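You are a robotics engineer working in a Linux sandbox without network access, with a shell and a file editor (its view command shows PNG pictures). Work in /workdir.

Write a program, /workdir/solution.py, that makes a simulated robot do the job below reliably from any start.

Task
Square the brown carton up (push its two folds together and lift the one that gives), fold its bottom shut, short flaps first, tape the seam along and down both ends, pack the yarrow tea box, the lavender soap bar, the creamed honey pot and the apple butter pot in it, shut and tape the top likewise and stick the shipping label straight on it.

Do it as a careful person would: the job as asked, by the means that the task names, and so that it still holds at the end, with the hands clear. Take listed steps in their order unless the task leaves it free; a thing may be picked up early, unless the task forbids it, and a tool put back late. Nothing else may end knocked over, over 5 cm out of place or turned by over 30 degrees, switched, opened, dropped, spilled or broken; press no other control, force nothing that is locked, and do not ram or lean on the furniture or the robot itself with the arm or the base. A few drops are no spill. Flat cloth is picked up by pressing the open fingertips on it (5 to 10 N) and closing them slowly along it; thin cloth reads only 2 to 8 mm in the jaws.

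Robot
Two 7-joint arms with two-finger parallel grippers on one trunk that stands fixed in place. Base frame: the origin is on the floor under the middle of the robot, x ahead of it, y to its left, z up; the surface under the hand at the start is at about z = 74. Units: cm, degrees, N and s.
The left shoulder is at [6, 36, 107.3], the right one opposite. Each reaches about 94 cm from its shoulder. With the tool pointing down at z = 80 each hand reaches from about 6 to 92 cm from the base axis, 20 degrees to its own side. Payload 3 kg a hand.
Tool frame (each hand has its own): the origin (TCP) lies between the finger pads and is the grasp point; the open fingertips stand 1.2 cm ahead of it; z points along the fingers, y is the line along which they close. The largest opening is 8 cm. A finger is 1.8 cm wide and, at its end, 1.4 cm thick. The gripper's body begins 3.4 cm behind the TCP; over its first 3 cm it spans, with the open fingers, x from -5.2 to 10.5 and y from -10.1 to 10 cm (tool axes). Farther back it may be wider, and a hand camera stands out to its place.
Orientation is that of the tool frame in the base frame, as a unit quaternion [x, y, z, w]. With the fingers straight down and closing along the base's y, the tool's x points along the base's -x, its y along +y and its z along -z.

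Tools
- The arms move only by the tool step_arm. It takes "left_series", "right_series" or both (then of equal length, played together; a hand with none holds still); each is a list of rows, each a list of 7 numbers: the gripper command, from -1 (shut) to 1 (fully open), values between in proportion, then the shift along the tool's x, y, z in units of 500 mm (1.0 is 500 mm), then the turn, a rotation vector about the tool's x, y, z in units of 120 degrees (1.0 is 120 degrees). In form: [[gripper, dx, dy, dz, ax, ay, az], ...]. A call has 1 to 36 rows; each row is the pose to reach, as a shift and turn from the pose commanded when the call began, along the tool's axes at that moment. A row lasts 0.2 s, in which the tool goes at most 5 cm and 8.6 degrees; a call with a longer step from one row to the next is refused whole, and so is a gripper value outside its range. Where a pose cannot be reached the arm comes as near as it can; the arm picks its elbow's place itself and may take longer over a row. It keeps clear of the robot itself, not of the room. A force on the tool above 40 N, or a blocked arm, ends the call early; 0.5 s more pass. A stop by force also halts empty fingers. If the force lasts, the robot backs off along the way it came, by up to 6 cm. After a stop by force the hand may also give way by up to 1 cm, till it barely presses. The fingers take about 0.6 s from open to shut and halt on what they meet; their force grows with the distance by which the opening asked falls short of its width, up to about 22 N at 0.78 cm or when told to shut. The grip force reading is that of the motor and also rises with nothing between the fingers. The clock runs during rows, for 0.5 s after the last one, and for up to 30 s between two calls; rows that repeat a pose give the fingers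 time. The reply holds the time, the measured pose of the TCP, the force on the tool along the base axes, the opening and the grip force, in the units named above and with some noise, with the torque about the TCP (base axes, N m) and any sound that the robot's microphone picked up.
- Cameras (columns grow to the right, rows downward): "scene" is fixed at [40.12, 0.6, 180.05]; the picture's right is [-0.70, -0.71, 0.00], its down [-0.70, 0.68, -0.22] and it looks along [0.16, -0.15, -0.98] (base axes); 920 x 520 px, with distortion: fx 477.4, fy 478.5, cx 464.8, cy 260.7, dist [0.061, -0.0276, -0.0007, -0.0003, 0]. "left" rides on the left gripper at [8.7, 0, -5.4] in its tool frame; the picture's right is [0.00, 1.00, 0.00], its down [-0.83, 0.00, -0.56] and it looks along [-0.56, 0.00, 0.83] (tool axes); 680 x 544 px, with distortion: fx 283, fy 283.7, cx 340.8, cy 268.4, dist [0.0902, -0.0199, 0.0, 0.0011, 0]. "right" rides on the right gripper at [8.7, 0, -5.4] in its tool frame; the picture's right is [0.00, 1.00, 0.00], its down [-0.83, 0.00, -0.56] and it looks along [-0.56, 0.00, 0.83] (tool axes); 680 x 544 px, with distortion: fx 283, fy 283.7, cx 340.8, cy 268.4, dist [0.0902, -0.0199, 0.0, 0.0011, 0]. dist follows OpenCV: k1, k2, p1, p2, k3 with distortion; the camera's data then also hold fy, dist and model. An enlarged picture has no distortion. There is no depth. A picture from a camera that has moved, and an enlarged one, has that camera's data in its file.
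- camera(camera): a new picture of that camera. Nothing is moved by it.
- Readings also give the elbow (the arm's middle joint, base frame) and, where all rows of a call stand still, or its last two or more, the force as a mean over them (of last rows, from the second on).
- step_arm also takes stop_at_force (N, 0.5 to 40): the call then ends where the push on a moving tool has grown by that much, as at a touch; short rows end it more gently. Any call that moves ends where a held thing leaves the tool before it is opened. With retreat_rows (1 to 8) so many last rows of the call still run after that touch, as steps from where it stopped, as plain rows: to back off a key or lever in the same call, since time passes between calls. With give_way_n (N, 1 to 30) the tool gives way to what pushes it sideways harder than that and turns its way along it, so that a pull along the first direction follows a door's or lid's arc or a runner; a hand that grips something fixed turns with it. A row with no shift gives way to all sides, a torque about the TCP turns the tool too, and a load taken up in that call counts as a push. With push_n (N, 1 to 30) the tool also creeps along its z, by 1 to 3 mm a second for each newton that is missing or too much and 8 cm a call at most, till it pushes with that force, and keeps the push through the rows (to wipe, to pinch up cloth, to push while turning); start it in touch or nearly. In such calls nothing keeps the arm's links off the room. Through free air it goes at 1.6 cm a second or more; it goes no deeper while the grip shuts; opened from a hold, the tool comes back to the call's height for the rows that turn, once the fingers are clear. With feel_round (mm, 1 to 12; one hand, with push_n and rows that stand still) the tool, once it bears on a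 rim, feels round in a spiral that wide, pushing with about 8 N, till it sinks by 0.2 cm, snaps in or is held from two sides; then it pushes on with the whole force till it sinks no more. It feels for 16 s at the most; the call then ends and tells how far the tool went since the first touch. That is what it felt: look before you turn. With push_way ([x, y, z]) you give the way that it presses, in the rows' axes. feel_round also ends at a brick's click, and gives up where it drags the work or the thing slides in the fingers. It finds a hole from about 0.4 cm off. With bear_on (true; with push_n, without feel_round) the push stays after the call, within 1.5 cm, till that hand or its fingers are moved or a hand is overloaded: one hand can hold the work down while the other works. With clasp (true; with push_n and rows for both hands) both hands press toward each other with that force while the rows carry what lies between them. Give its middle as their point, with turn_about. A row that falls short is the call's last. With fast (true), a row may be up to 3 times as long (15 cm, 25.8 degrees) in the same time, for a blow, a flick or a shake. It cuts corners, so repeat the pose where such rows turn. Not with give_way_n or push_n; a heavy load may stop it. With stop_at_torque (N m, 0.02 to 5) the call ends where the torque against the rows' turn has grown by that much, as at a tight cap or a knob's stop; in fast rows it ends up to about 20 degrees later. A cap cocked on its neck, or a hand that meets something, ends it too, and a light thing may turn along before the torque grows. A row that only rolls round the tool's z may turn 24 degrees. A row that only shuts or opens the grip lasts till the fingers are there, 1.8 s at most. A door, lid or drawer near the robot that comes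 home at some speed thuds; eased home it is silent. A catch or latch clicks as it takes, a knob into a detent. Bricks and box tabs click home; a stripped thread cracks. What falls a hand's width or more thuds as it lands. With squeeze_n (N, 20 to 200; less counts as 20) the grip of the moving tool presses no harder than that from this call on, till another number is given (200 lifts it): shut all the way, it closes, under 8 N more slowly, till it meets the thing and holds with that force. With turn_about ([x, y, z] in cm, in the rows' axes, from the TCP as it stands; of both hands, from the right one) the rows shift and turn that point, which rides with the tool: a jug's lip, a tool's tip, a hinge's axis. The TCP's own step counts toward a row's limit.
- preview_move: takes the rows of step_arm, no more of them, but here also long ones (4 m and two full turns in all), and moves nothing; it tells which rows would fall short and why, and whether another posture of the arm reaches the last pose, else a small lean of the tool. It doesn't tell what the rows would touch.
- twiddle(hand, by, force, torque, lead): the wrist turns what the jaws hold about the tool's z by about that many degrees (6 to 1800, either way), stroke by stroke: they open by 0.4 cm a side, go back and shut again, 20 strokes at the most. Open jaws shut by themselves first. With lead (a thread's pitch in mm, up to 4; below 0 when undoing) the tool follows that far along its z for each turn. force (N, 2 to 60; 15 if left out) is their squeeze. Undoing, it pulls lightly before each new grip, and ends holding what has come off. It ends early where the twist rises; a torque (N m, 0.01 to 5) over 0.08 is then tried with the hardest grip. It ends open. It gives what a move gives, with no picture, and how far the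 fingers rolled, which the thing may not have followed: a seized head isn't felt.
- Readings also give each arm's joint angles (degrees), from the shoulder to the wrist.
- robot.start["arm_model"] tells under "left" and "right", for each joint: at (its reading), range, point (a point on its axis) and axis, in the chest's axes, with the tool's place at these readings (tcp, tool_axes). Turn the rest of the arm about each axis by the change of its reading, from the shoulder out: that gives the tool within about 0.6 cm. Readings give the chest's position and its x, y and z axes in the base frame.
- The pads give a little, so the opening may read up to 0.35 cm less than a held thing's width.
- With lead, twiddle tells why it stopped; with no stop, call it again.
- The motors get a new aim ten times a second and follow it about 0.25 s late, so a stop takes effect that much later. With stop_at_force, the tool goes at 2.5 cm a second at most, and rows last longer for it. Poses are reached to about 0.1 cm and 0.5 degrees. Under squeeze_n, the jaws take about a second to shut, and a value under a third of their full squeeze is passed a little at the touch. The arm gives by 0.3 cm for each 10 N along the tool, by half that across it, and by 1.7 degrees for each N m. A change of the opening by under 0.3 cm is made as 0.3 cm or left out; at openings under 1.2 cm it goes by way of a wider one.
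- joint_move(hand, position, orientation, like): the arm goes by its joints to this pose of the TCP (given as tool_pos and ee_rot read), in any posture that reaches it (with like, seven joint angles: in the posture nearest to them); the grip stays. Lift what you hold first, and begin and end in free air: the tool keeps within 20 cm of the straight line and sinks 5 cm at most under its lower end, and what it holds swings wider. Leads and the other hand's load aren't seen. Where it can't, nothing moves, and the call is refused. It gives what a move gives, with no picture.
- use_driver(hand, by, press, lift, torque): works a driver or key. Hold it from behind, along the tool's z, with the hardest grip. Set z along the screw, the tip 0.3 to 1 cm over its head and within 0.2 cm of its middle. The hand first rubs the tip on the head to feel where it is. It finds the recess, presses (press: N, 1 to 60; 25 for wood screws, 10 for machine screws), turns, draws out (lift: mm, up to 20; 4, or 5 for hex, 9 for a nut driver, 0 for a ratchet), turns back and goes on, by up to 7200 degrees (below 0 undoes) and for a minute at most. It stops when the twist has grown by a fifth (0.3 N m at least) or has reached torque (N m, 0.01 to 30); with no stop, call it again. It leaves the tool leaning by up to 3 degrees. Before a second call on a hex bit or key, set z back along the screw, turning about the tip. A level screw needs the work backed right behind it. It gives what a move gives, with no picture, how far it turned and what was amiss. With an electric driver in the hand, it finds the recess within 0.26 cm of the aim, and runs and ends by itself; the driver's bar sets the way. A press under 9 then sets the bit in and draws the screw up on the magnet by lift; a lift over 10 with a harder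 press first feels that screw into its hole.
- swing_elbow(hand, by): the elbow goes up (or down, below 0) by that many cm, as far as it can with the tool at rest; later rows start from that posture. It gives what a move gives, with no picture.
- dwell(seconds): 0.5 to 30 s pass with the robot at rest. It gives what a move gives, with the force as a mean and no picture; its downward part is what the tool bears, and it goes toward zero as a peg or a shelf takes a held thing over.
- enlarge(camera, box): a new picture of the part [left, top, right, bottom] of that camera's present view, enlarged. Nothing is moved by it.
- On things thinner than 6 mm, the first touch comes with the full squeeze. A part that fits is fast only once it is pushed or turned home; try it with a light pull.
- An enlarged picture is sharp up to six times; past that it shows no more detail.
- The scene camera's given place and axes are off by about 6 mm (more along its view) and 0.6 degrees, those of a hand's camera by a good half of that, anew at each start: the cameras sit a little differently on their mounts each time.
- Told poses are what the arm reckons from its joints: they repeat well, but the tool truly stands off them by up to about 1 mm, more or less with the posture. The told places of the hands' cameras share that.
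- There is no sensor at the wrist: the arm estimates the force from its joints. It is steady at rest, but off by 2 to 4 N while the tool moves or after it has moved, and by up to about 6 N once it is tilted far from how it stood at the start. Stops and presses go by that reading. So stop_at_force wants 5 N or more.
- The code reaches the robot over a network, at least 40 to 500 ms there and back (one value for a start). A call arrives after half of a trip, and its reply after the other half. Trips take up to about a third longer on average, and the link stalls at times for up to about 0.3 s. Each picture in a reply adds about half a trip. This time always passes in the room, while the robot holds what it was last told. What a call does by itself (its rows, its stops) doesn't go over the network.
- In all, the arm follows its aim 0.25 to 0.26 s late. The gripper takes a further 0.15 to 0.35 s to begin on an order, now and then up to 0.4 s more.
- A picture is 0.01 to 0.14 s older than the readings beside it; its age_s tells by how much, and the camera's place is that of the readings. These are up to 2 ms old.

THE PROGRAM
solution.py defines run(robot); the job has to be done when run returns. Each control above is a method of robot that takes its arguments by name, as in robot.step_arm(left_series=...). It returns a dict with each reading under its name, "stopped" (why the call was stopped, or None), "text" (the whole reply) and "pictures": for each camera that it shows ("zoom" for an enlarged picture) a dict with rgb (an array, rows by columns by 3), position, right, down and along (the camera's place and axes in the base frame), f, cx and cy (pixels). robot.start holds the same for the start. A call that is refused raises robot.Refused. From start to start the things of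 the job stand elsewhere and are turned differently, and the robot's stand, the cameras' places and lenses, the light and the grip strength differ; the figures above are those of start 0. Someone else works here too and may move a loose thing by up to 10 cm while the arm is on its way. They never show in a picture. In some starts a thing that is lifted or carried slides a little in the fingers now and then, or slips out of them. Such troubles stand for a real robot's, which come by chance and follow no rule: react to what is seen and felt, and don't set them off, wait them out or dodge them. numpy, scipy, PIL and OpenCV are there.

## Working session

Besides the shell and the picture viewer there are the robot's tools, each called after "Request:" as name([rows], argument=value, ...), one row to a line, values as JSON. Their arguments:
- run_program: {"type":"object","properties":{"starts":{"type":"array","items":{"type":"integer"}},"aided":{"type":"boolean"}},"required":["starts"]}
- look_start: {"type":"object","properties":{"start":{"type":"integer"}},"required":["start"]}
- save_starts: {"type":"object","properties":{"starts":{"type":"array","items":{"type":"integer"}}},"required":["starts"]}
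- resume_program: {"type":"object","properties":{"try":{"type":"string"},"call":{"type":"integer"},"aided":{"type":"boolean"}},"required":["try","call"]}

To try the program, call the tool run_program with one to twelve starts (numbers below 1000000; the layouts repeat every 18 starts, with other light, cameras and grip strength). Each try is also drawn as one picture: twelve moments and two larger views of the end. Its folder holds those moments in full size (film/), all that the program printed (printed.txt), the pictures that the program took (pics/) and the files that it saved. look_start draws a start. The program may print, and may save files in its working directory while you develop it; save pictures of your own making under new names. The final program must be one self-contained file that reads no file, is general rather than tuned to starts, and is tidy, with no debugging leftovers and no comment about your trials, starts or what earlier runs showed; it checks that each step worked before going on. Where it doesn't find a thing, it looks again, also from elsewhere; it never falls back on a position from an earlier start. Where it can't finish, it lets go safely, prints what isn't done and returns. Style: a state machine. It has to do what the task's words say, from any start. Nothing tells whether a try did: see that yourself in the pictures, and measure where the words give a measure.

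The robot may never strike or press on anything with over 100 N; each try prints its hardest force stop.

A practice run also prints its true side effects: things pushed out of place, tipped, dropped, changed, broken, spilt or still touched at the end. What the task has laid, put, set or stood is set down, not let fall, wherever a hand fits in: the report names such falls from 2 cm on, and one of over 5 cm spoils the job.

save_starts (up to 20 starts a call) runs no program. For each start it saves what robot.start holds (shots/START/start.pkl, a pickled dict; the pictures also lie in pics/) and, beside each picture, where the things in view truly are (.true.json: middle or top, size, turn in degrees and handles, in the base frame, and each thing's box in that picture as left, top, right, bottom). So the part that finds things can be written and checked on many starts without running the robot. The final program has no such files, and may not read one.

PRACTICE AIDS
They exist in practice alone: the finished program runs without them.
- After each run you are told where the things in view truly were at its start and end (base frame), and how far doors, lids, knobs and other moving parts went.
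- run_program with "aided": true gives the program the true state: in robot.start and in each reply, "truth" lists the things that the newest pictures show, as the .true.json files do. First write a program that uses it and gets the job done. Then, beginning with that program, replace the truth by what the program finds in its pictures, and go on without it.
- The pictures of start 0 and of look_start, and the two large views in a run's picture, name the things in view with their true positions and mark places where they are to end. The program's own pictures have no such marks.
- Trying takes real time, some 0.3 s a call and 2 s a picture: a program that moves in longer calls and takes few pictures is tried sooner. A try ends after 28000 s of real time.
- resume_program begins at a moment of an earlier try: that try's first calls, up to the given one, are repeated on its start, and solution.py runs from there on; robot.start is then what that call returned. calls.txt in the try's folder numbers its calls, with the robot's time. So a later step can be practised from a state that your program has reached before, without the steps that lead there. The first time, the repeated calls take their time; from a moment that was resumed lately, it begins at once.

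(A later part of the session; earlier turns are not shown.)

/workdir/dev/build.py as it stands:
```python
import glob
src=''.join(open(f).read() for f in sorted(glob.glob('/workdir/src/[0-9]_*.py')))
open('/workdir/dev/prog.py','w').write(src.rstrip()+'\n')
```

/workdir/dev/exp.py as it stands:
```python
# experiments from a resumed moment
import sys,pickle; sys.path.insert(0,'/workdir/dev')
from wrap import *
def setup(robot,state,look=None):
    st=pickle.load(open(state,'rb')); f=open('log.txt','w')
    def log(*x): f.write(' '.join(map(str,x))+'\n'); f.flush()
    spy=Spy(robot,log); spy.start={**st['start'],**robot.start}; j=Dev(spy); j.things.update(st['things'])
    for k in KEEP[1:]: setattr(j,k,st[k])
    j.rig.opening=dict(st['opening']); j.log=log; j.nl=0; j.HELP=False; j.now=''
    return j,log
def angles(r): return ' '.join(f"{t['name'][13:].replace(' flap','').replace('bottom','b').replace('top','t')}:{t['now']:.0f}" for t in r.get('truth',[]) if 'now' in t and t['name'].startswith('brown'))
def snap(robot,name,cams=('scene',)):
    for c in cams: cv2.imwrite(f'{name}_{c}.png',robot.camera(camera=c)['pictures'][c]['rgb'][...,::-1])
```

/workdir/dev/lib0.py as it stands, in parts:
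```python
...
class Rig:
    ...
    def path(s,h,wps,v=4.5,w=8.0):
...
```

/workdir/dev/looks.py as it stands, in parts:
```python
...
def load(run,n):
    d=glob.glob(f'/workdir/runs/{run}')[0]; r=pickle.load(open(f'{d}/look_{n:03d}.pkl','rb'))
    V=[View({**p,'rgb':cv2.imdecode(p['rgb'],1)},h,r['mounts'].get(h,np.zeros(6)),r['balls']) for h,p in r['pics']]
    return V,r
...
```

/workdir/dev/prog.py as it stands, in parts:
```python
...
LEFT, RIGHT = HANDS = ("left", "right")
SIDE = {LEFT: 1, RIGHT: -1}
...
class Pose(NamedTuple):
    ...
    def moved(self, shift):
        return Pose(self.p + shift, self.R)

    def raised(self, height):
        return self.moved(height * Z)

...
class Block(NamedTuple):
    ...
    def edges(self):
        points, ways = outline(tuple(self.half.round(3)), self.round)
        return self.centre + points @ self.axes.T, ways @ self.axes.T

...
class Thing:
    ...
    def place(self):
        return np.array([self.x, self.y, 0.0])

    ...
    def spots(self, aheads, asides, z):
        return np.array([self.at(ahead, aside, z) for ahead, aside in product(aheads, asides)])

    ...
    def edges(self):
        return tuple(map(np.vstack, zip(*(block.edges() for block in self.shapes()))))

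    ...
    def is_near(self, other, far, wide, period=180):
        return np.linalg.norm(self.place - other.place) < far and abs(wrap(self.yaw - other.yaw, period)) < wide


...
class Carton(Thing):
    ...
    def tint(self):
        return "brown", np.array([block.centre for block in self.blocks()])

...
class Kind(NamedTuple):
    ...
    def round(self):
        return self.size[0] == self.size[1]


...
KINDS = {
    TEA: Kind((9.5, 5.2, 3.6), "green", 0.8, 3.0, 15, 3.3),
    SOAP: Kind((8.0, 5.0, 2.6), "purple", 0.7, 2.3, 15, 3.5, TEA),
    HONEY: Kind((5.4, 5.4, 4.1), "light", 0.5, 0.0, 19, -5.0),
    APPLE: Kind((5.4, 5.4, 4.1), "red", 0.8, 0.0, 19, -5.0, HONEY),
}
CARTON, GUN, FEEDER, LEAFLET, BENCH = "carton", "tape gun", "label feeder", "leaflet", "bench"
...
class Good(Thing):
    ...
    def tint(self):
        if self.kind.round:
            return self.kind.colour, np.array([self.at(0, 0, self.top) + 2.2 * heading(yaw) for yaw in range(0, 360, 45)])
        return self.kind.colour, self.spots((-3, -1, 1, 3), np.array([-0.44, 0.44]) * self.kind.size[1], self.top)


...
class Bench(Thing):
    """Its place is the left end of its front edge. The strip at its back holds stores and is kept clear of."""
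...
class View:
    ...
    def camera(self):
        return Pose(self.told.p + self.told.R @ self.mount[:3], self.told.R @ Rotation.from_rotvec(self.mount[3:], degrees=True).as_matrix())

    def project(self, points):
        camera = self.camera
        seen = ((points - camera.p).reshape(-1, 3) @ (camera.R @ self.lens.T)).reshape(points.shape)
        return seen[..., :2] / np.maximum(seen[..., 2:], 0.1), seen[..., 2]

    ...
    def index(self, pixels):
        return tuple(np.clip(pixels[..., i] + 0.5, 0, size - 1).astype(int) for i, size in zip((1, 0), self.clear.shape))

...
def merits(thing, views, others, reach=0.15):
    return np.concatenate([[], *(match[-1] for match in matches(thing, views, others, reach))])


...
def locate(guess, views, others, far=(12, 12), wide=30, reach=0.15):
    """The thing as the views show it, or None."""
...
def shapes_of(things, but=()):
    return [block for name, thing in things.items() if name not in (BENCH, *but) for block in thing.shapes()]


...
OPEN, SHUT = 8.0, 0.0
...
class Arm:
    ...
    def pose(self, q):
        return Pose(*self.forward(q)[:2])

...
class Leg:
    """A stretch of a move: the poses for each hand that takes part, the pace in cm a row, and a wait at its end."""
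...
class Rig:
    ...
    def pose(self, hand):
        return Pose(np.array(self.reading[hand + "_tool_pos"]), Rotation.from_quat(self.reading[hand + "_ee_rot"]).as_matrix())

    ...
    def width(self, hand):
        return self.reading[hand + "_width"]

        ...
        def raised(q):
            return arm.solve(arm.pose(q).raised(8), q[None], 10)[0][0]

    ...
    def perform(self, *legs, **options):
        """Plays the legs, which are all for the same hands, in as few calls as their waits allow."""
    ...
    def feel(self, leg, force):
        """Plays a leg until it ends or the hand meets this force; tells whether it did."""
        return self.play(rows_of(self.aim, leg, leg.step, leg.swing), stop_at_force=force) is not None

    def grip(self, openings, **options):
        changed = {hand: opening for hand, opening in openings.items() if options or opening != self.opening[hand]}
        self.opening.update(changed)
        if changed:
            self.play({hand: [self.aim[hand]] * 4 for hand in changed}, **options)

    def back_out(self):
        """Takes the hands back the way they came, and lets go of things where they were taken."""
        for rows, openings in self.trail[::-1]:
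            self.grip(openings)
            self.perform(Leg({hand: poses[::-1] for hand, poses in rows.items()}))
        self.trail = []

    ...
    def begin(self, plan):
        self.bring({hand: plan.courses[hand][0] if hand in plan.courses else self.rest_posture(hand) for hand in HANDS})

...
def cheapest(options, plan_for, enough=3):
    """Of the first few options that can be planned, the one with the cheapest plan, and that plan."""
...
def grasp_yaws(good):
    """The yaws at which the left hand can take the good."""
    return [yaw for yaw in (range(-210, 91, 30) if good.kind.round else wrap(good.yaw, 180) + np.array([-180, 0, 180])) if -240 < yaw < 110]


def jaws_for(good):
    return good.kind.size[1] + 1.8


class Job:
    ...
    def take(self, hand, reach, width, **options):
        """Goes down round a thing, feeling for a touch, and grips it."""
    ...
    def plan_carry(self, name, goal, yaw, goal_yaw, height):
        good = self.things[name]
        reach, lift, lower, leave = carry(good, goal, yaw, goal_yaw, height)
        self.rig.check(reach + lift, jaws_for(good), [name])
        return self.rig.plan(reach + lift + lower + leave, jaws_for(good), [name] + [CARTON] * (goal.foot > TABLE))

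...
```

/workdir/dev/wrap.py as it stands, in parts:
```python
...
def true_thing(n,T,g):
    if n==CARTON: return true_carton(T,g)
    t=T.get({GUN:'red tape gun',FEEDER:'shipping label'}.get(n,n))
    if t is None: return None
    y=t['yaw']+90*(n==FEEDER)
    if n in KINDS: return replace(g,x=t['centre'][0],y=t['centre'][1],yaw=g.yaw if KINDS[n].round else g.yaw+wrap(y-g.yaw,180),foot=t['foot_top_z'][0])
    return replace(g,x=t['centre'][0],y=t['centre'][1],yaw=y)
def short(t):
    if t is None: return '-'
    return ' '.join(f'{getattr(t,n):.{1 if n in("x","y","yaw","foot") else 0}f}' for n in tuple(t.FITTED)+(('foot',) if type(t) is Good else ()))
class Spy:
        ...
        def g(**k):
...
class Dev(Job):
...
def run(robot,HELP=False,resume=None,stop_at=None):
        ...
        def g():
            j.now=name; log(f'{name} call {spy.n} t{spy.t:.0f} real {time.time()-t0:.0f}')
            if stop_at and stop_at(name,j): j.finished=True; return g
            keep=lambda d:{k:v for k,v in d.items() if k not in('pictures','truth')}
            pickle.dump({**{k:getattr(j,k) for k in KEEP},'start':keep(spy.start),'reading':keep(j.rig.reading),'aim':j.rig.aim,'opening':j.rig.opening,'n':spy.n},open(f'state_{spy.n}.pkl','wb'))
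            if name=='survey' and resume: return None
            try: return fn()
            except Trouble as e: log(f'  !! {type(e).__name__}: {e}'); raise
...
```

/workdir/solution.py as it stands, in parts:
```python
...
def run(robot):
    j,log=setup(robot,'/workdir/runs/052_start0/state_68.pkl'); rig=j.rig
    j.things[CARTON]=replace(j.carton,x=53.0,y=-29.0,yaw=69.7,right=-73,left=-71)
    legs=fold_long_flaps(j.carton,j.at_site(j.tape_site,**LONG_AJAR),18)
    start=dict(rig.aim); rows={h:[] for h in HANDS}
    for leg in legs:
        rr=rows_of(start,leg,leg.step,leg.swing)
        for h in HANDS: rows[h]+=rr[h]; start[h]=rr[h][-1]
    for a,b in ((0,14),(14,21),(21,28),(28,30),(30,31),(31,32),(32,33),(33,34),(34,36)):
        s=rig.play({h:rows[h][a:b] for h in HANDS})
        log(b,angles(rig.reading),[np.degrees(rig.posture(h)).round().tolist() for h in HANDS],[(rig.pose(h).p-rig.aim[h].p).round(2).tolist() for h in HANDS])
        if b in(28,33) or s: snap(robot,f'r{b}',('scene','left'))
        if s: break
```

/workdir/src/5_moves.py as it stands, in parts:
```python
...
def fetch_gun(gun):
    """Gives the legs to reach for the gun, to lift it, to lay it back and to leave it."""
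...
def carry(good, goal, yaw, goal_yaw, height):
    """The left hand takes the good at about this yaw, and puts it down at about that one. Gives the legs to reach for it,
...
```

View /workdir/dev/m0.jpg

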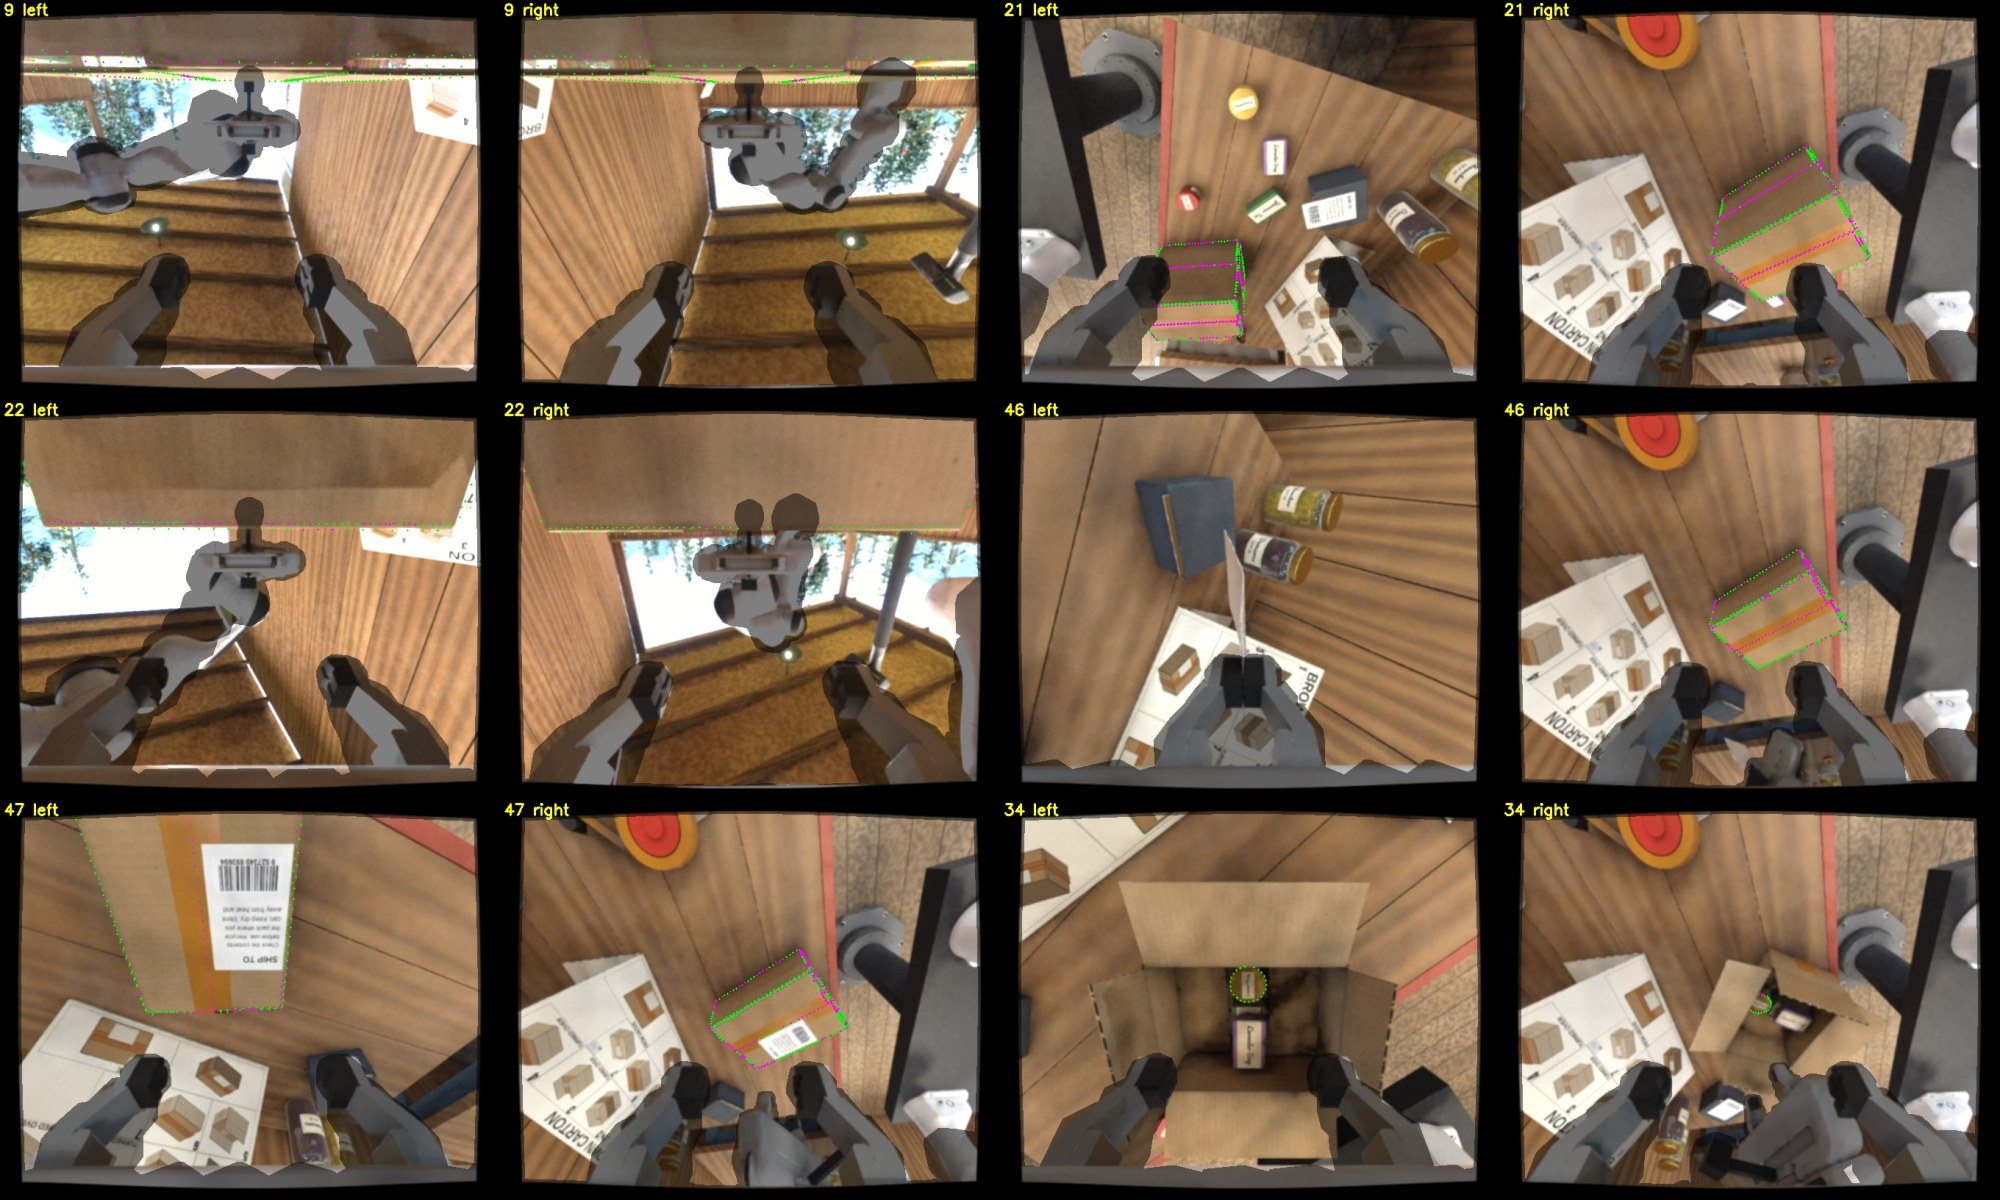

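```bash
cd /workdir; cat > dev/t5.py <<'E'
from looks import *
import cProfile,pstats
t=time.time(); V,r=load('052_start0',15); print('views',time.time()-t)
c=r['things'][CARTON]; o=shapes_of(r['things'],[CARTON]); print(len(c.edges()[0]),len(o))
cProfile.run('locate(c,V,o)','/tmp/p'); pstats.Stats('/tmp/p').sort_stats('cumtime').print_stats(22)
for n,name in((34,HONEY),(37,APPLE),(31,SOAP),(28,TEA)):
    V,r=load('052_start0',n); g=true_thing(name,r['T'],r['things'][name])
    for v in V:
        L=v.lab[v.index(v.project(g.tint()[1])[0])]; print(name,v.hand,np.median(L,0).round(),merits(g,[v],shapes_of(r['things'],[name])).mean().round(2))
V,r=load('052_start0',47); c=true_thing(CARTON,r['T'],r['things'][CARTON])
for v in V:
  for a in(-9,9):
    P=c.spots([a],np.arange(-4,4.1,.5),c.rim+CARD); L=v.lab[v.index(v.project(P)[0])]; print(np.hypot(L[:,1],L[:,2]).round().astype(int),np.degrees(np.arctan2(L[:,2],L[:,1]))[[0,8]].round(),L[[0,8],0].round())
E
cd dev; OMP_NUM_THREADS=1 python3 t5.py 2>&1 | cut -c1-150 | grep -v '^$'
```

```text
views 0.4154319763183594
1600 13
Sun Dec 27 06:44:40 2026    /tmp/p
         2410917 function calls (2410821 primitive calls) in 7.789 seconds
   Ordered by: cumulative time
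   List reduced from 278 to 22 due to restriction <22>
   ncalls  tottime  percall  cumtime  percall filename:lineno(function)
        1    0.000    0.000    7.792    7.792 {built-in method builtins.exec}
        1    0.000    0.000    7.792    7.792 <string>:1(<module>)
        1    0.002    0.002    7.792    7.792 /workdir/dev/prog.py:582(locate)
        4    0.000    0.000    6.128    1.532 /workdir/dev/prog.py:575(settle)
     1980    0.037    0.000    5.786    0.003 /workdir/dev/prog.py:490(matches)
      648    0.005    0.000    5.681    0.009 /workdir/dev/prog.py:499(merits)
     1944    0.002    0.000    5.676    0.003 /workdir/dev/prog.py:500(<genexpr>)
       97    0.001    0.000    5.650    0.058 {built-in method builtins.max}
      644    0.002    0.000    5.648    0.009 /workdir/dev/prog.py:503(support)
      640    0.001    0.000    5.613    0.009 /workdir/dev/prog.py:578(<lambda>)
     1770    0.557    0.000    4.482    0.003 /workdir/dev/prog.py:450(sees)
    39162    1.197    0.000    3.838    0.000 /workdir/dev/prog.py:149(hides)
    95462    2.721    0.000    2.721    0.000 {method 'reduce' of 'numpy.ufunc' objects}
       13    0.161    0.012    1.581    0.122 /workdir/dev/prog.py:533(candidates)
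    40543    0.016    0.000    1.361    0.000 {method 'max' of 'numpy.ndarray' objects}
     2455    0.422    0.000    1.343    0.001 /workdir/dev/prog.py:248(blocks)
     2438    0.003    0.000    1.336    0.001 /workdir/dev/prog.py:190(shapes)
    39162    0.016    0.000    1.320    0.000 {method 'min' of 'numpy.ndarray' objects}
      450    0.033    0.000    0.984    0.002 /workdir/dev/prog.py:483(shows)
     1320    0.338    0.000    0.938    0.001 /workdir/dev/prog.py:473(nearest_edges)
creamed honey pot left [32.  7. 28.] 0.81
creamed honey pot right [43.  5. 26.] 0.72
apple butter pot left [31. 33. 23.] 0.79
apple butter pot right [34. 32. 22.] 0.79
lavender soap bar left [33. 16. -5.] 0.7
lavender soap bar right [42. 10.  1.] 0.6
yarrow tea box left [26. -6. 13.] 0.78
yarrow tea box right [33. -3. 12.] 0.61
[0 0 0 0 0 0 0 0 0 0 0 0 0 0 0 0 0] [0. 0.] [0. 0.]
[23 22 23 25 47 48 47 47 47 48 48 47 47 28 22 22 23] [76. 70.] [55. 50.]
[27 27 28 36 46 46 46 47 49 50 51 51 45 31 29 28 28] [76. 69.] [61. 58.]
[27 26 28 35 47 49 49 49 48 49 48 47 43 31 26 26 26] [74. 68.] [61. 51.]
```

```bash
cd /workdir; python3 dev/build.py; cat > solution.py <<'E'
import sys; sys.path.insert(0,'/workdir/dev')
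from exp import *
import glob
def run(robot):
    f=open('log.txt','w')
    def log(*x): f.write(' '.join(map(str,x))+'\n'); f.flush()
    T0={t['name']:t for t in robot.start['truth']}
    def miss(th):
        return np.mean([np.linalg.norm(th[n].place[:2]-T0[n]['centre'][:2]) for n in KINDS if n in T0])
    th=min((pickle.load(open(p,'rb'))[0] for p in glob.glob('/workdir/dev/worlds/world*.pkl')),key=miss)
    th[BENCH]=Bench(th[GUN].x-23.6,th[GUN].y+99,0)
    spy=Spy(robot,lambda x:('heard' in x or 'stopped' in x) and log(x)); j=Dev(spy); j.things.update(th); j.log=log; j.nl=0; j.now=''; rig=j.rig
    def truth(n):
        return {t['name']:t for t in rig.reading.get('truth',[])}.get({GUN:'red tape gun'}.get(n,n))
    def rel(h,n):
        t=truth(n); P=rig.pose(h)
        if not t: return f'w{rig.width(h):.2f} unseen'
        return f"w{rig.width(h):.2f}/{rig.reading[h+'_finger_force']:.0f} {((np.array(t['centre'])-P.p)@P.R).round(1).tolist()} z{t['foot_top_z']} y{t['yaw']:.0f}"
    def seen(h,n):
        T={t['name']:t for t in robot.camera(camera=h).get('truth',[])}; g=true_thing(n,T,th[n])
        if g and not g.is_near(th[n],.8,5): log('MOVED',n,short(th[n]),'->',short(g))
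        j.things[n]=g or th[n]
    for n in (*KINDS,GUN):
        try:
            if n==GUN:
                h=RIGHT; reach,lift,lower,leave=fetch_gun(th[n]); plan=rig.plan(reach+lift,4.4,[GUN]); jaws=4.4; w=2.2
            else:
                h=LEFT; jaws=jaws_for(th[n]); w=KINDS[n].size[1]
                yaw,plan=cheapest(grasp_yaws(th[n]),lambda y:j.plan_carry(n,th[n],y,y,18),2)
            rig.grip({h:jaws}); rig.begin(plan); seen(h,n); g=j.things[n]
            reach,lift,lower,leave=fetch_gun(g) if n==GUN else carry(g,g,yaw,yaw,18)
            j.take(h,reach,w,squeeze_n=20); log(n,rel(h,n)); a=rig.aim[h]; last=None
            for s in ((0,0,2),(0,0,8),(0,0,18),(-6,-12*SIDE[h],20),(0,0,18),(-6,-12*SIDE[h],20),(0,0,6)):
                rig.perform(Leg({h:[a.moved(np.array(s))]},2.5))
                if n==GUN and s[2]==8: rig.grip({h:SHUT},squeeze_n=200)
                r=rel(h,n)
                if r.split(' z')[0][8:]!=last: log('   ',s,r)
                last=r.split(' z')[0][8:]
                if rig.width(h)<w-1: snap(robot,'slip'+n[:3],(h,'scene')); log('   OUT',truth(n)); break
            else: rig.feel(Leg({h:[a]},.5),10)
            rig.grip({h:jaws}); rig.perform(Leg({h:[rig.aim[h].raised(8)]}))
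        except Trouble as e: log(n,'!!',e); rig.back_out()
E
```

```text
(no output)
```

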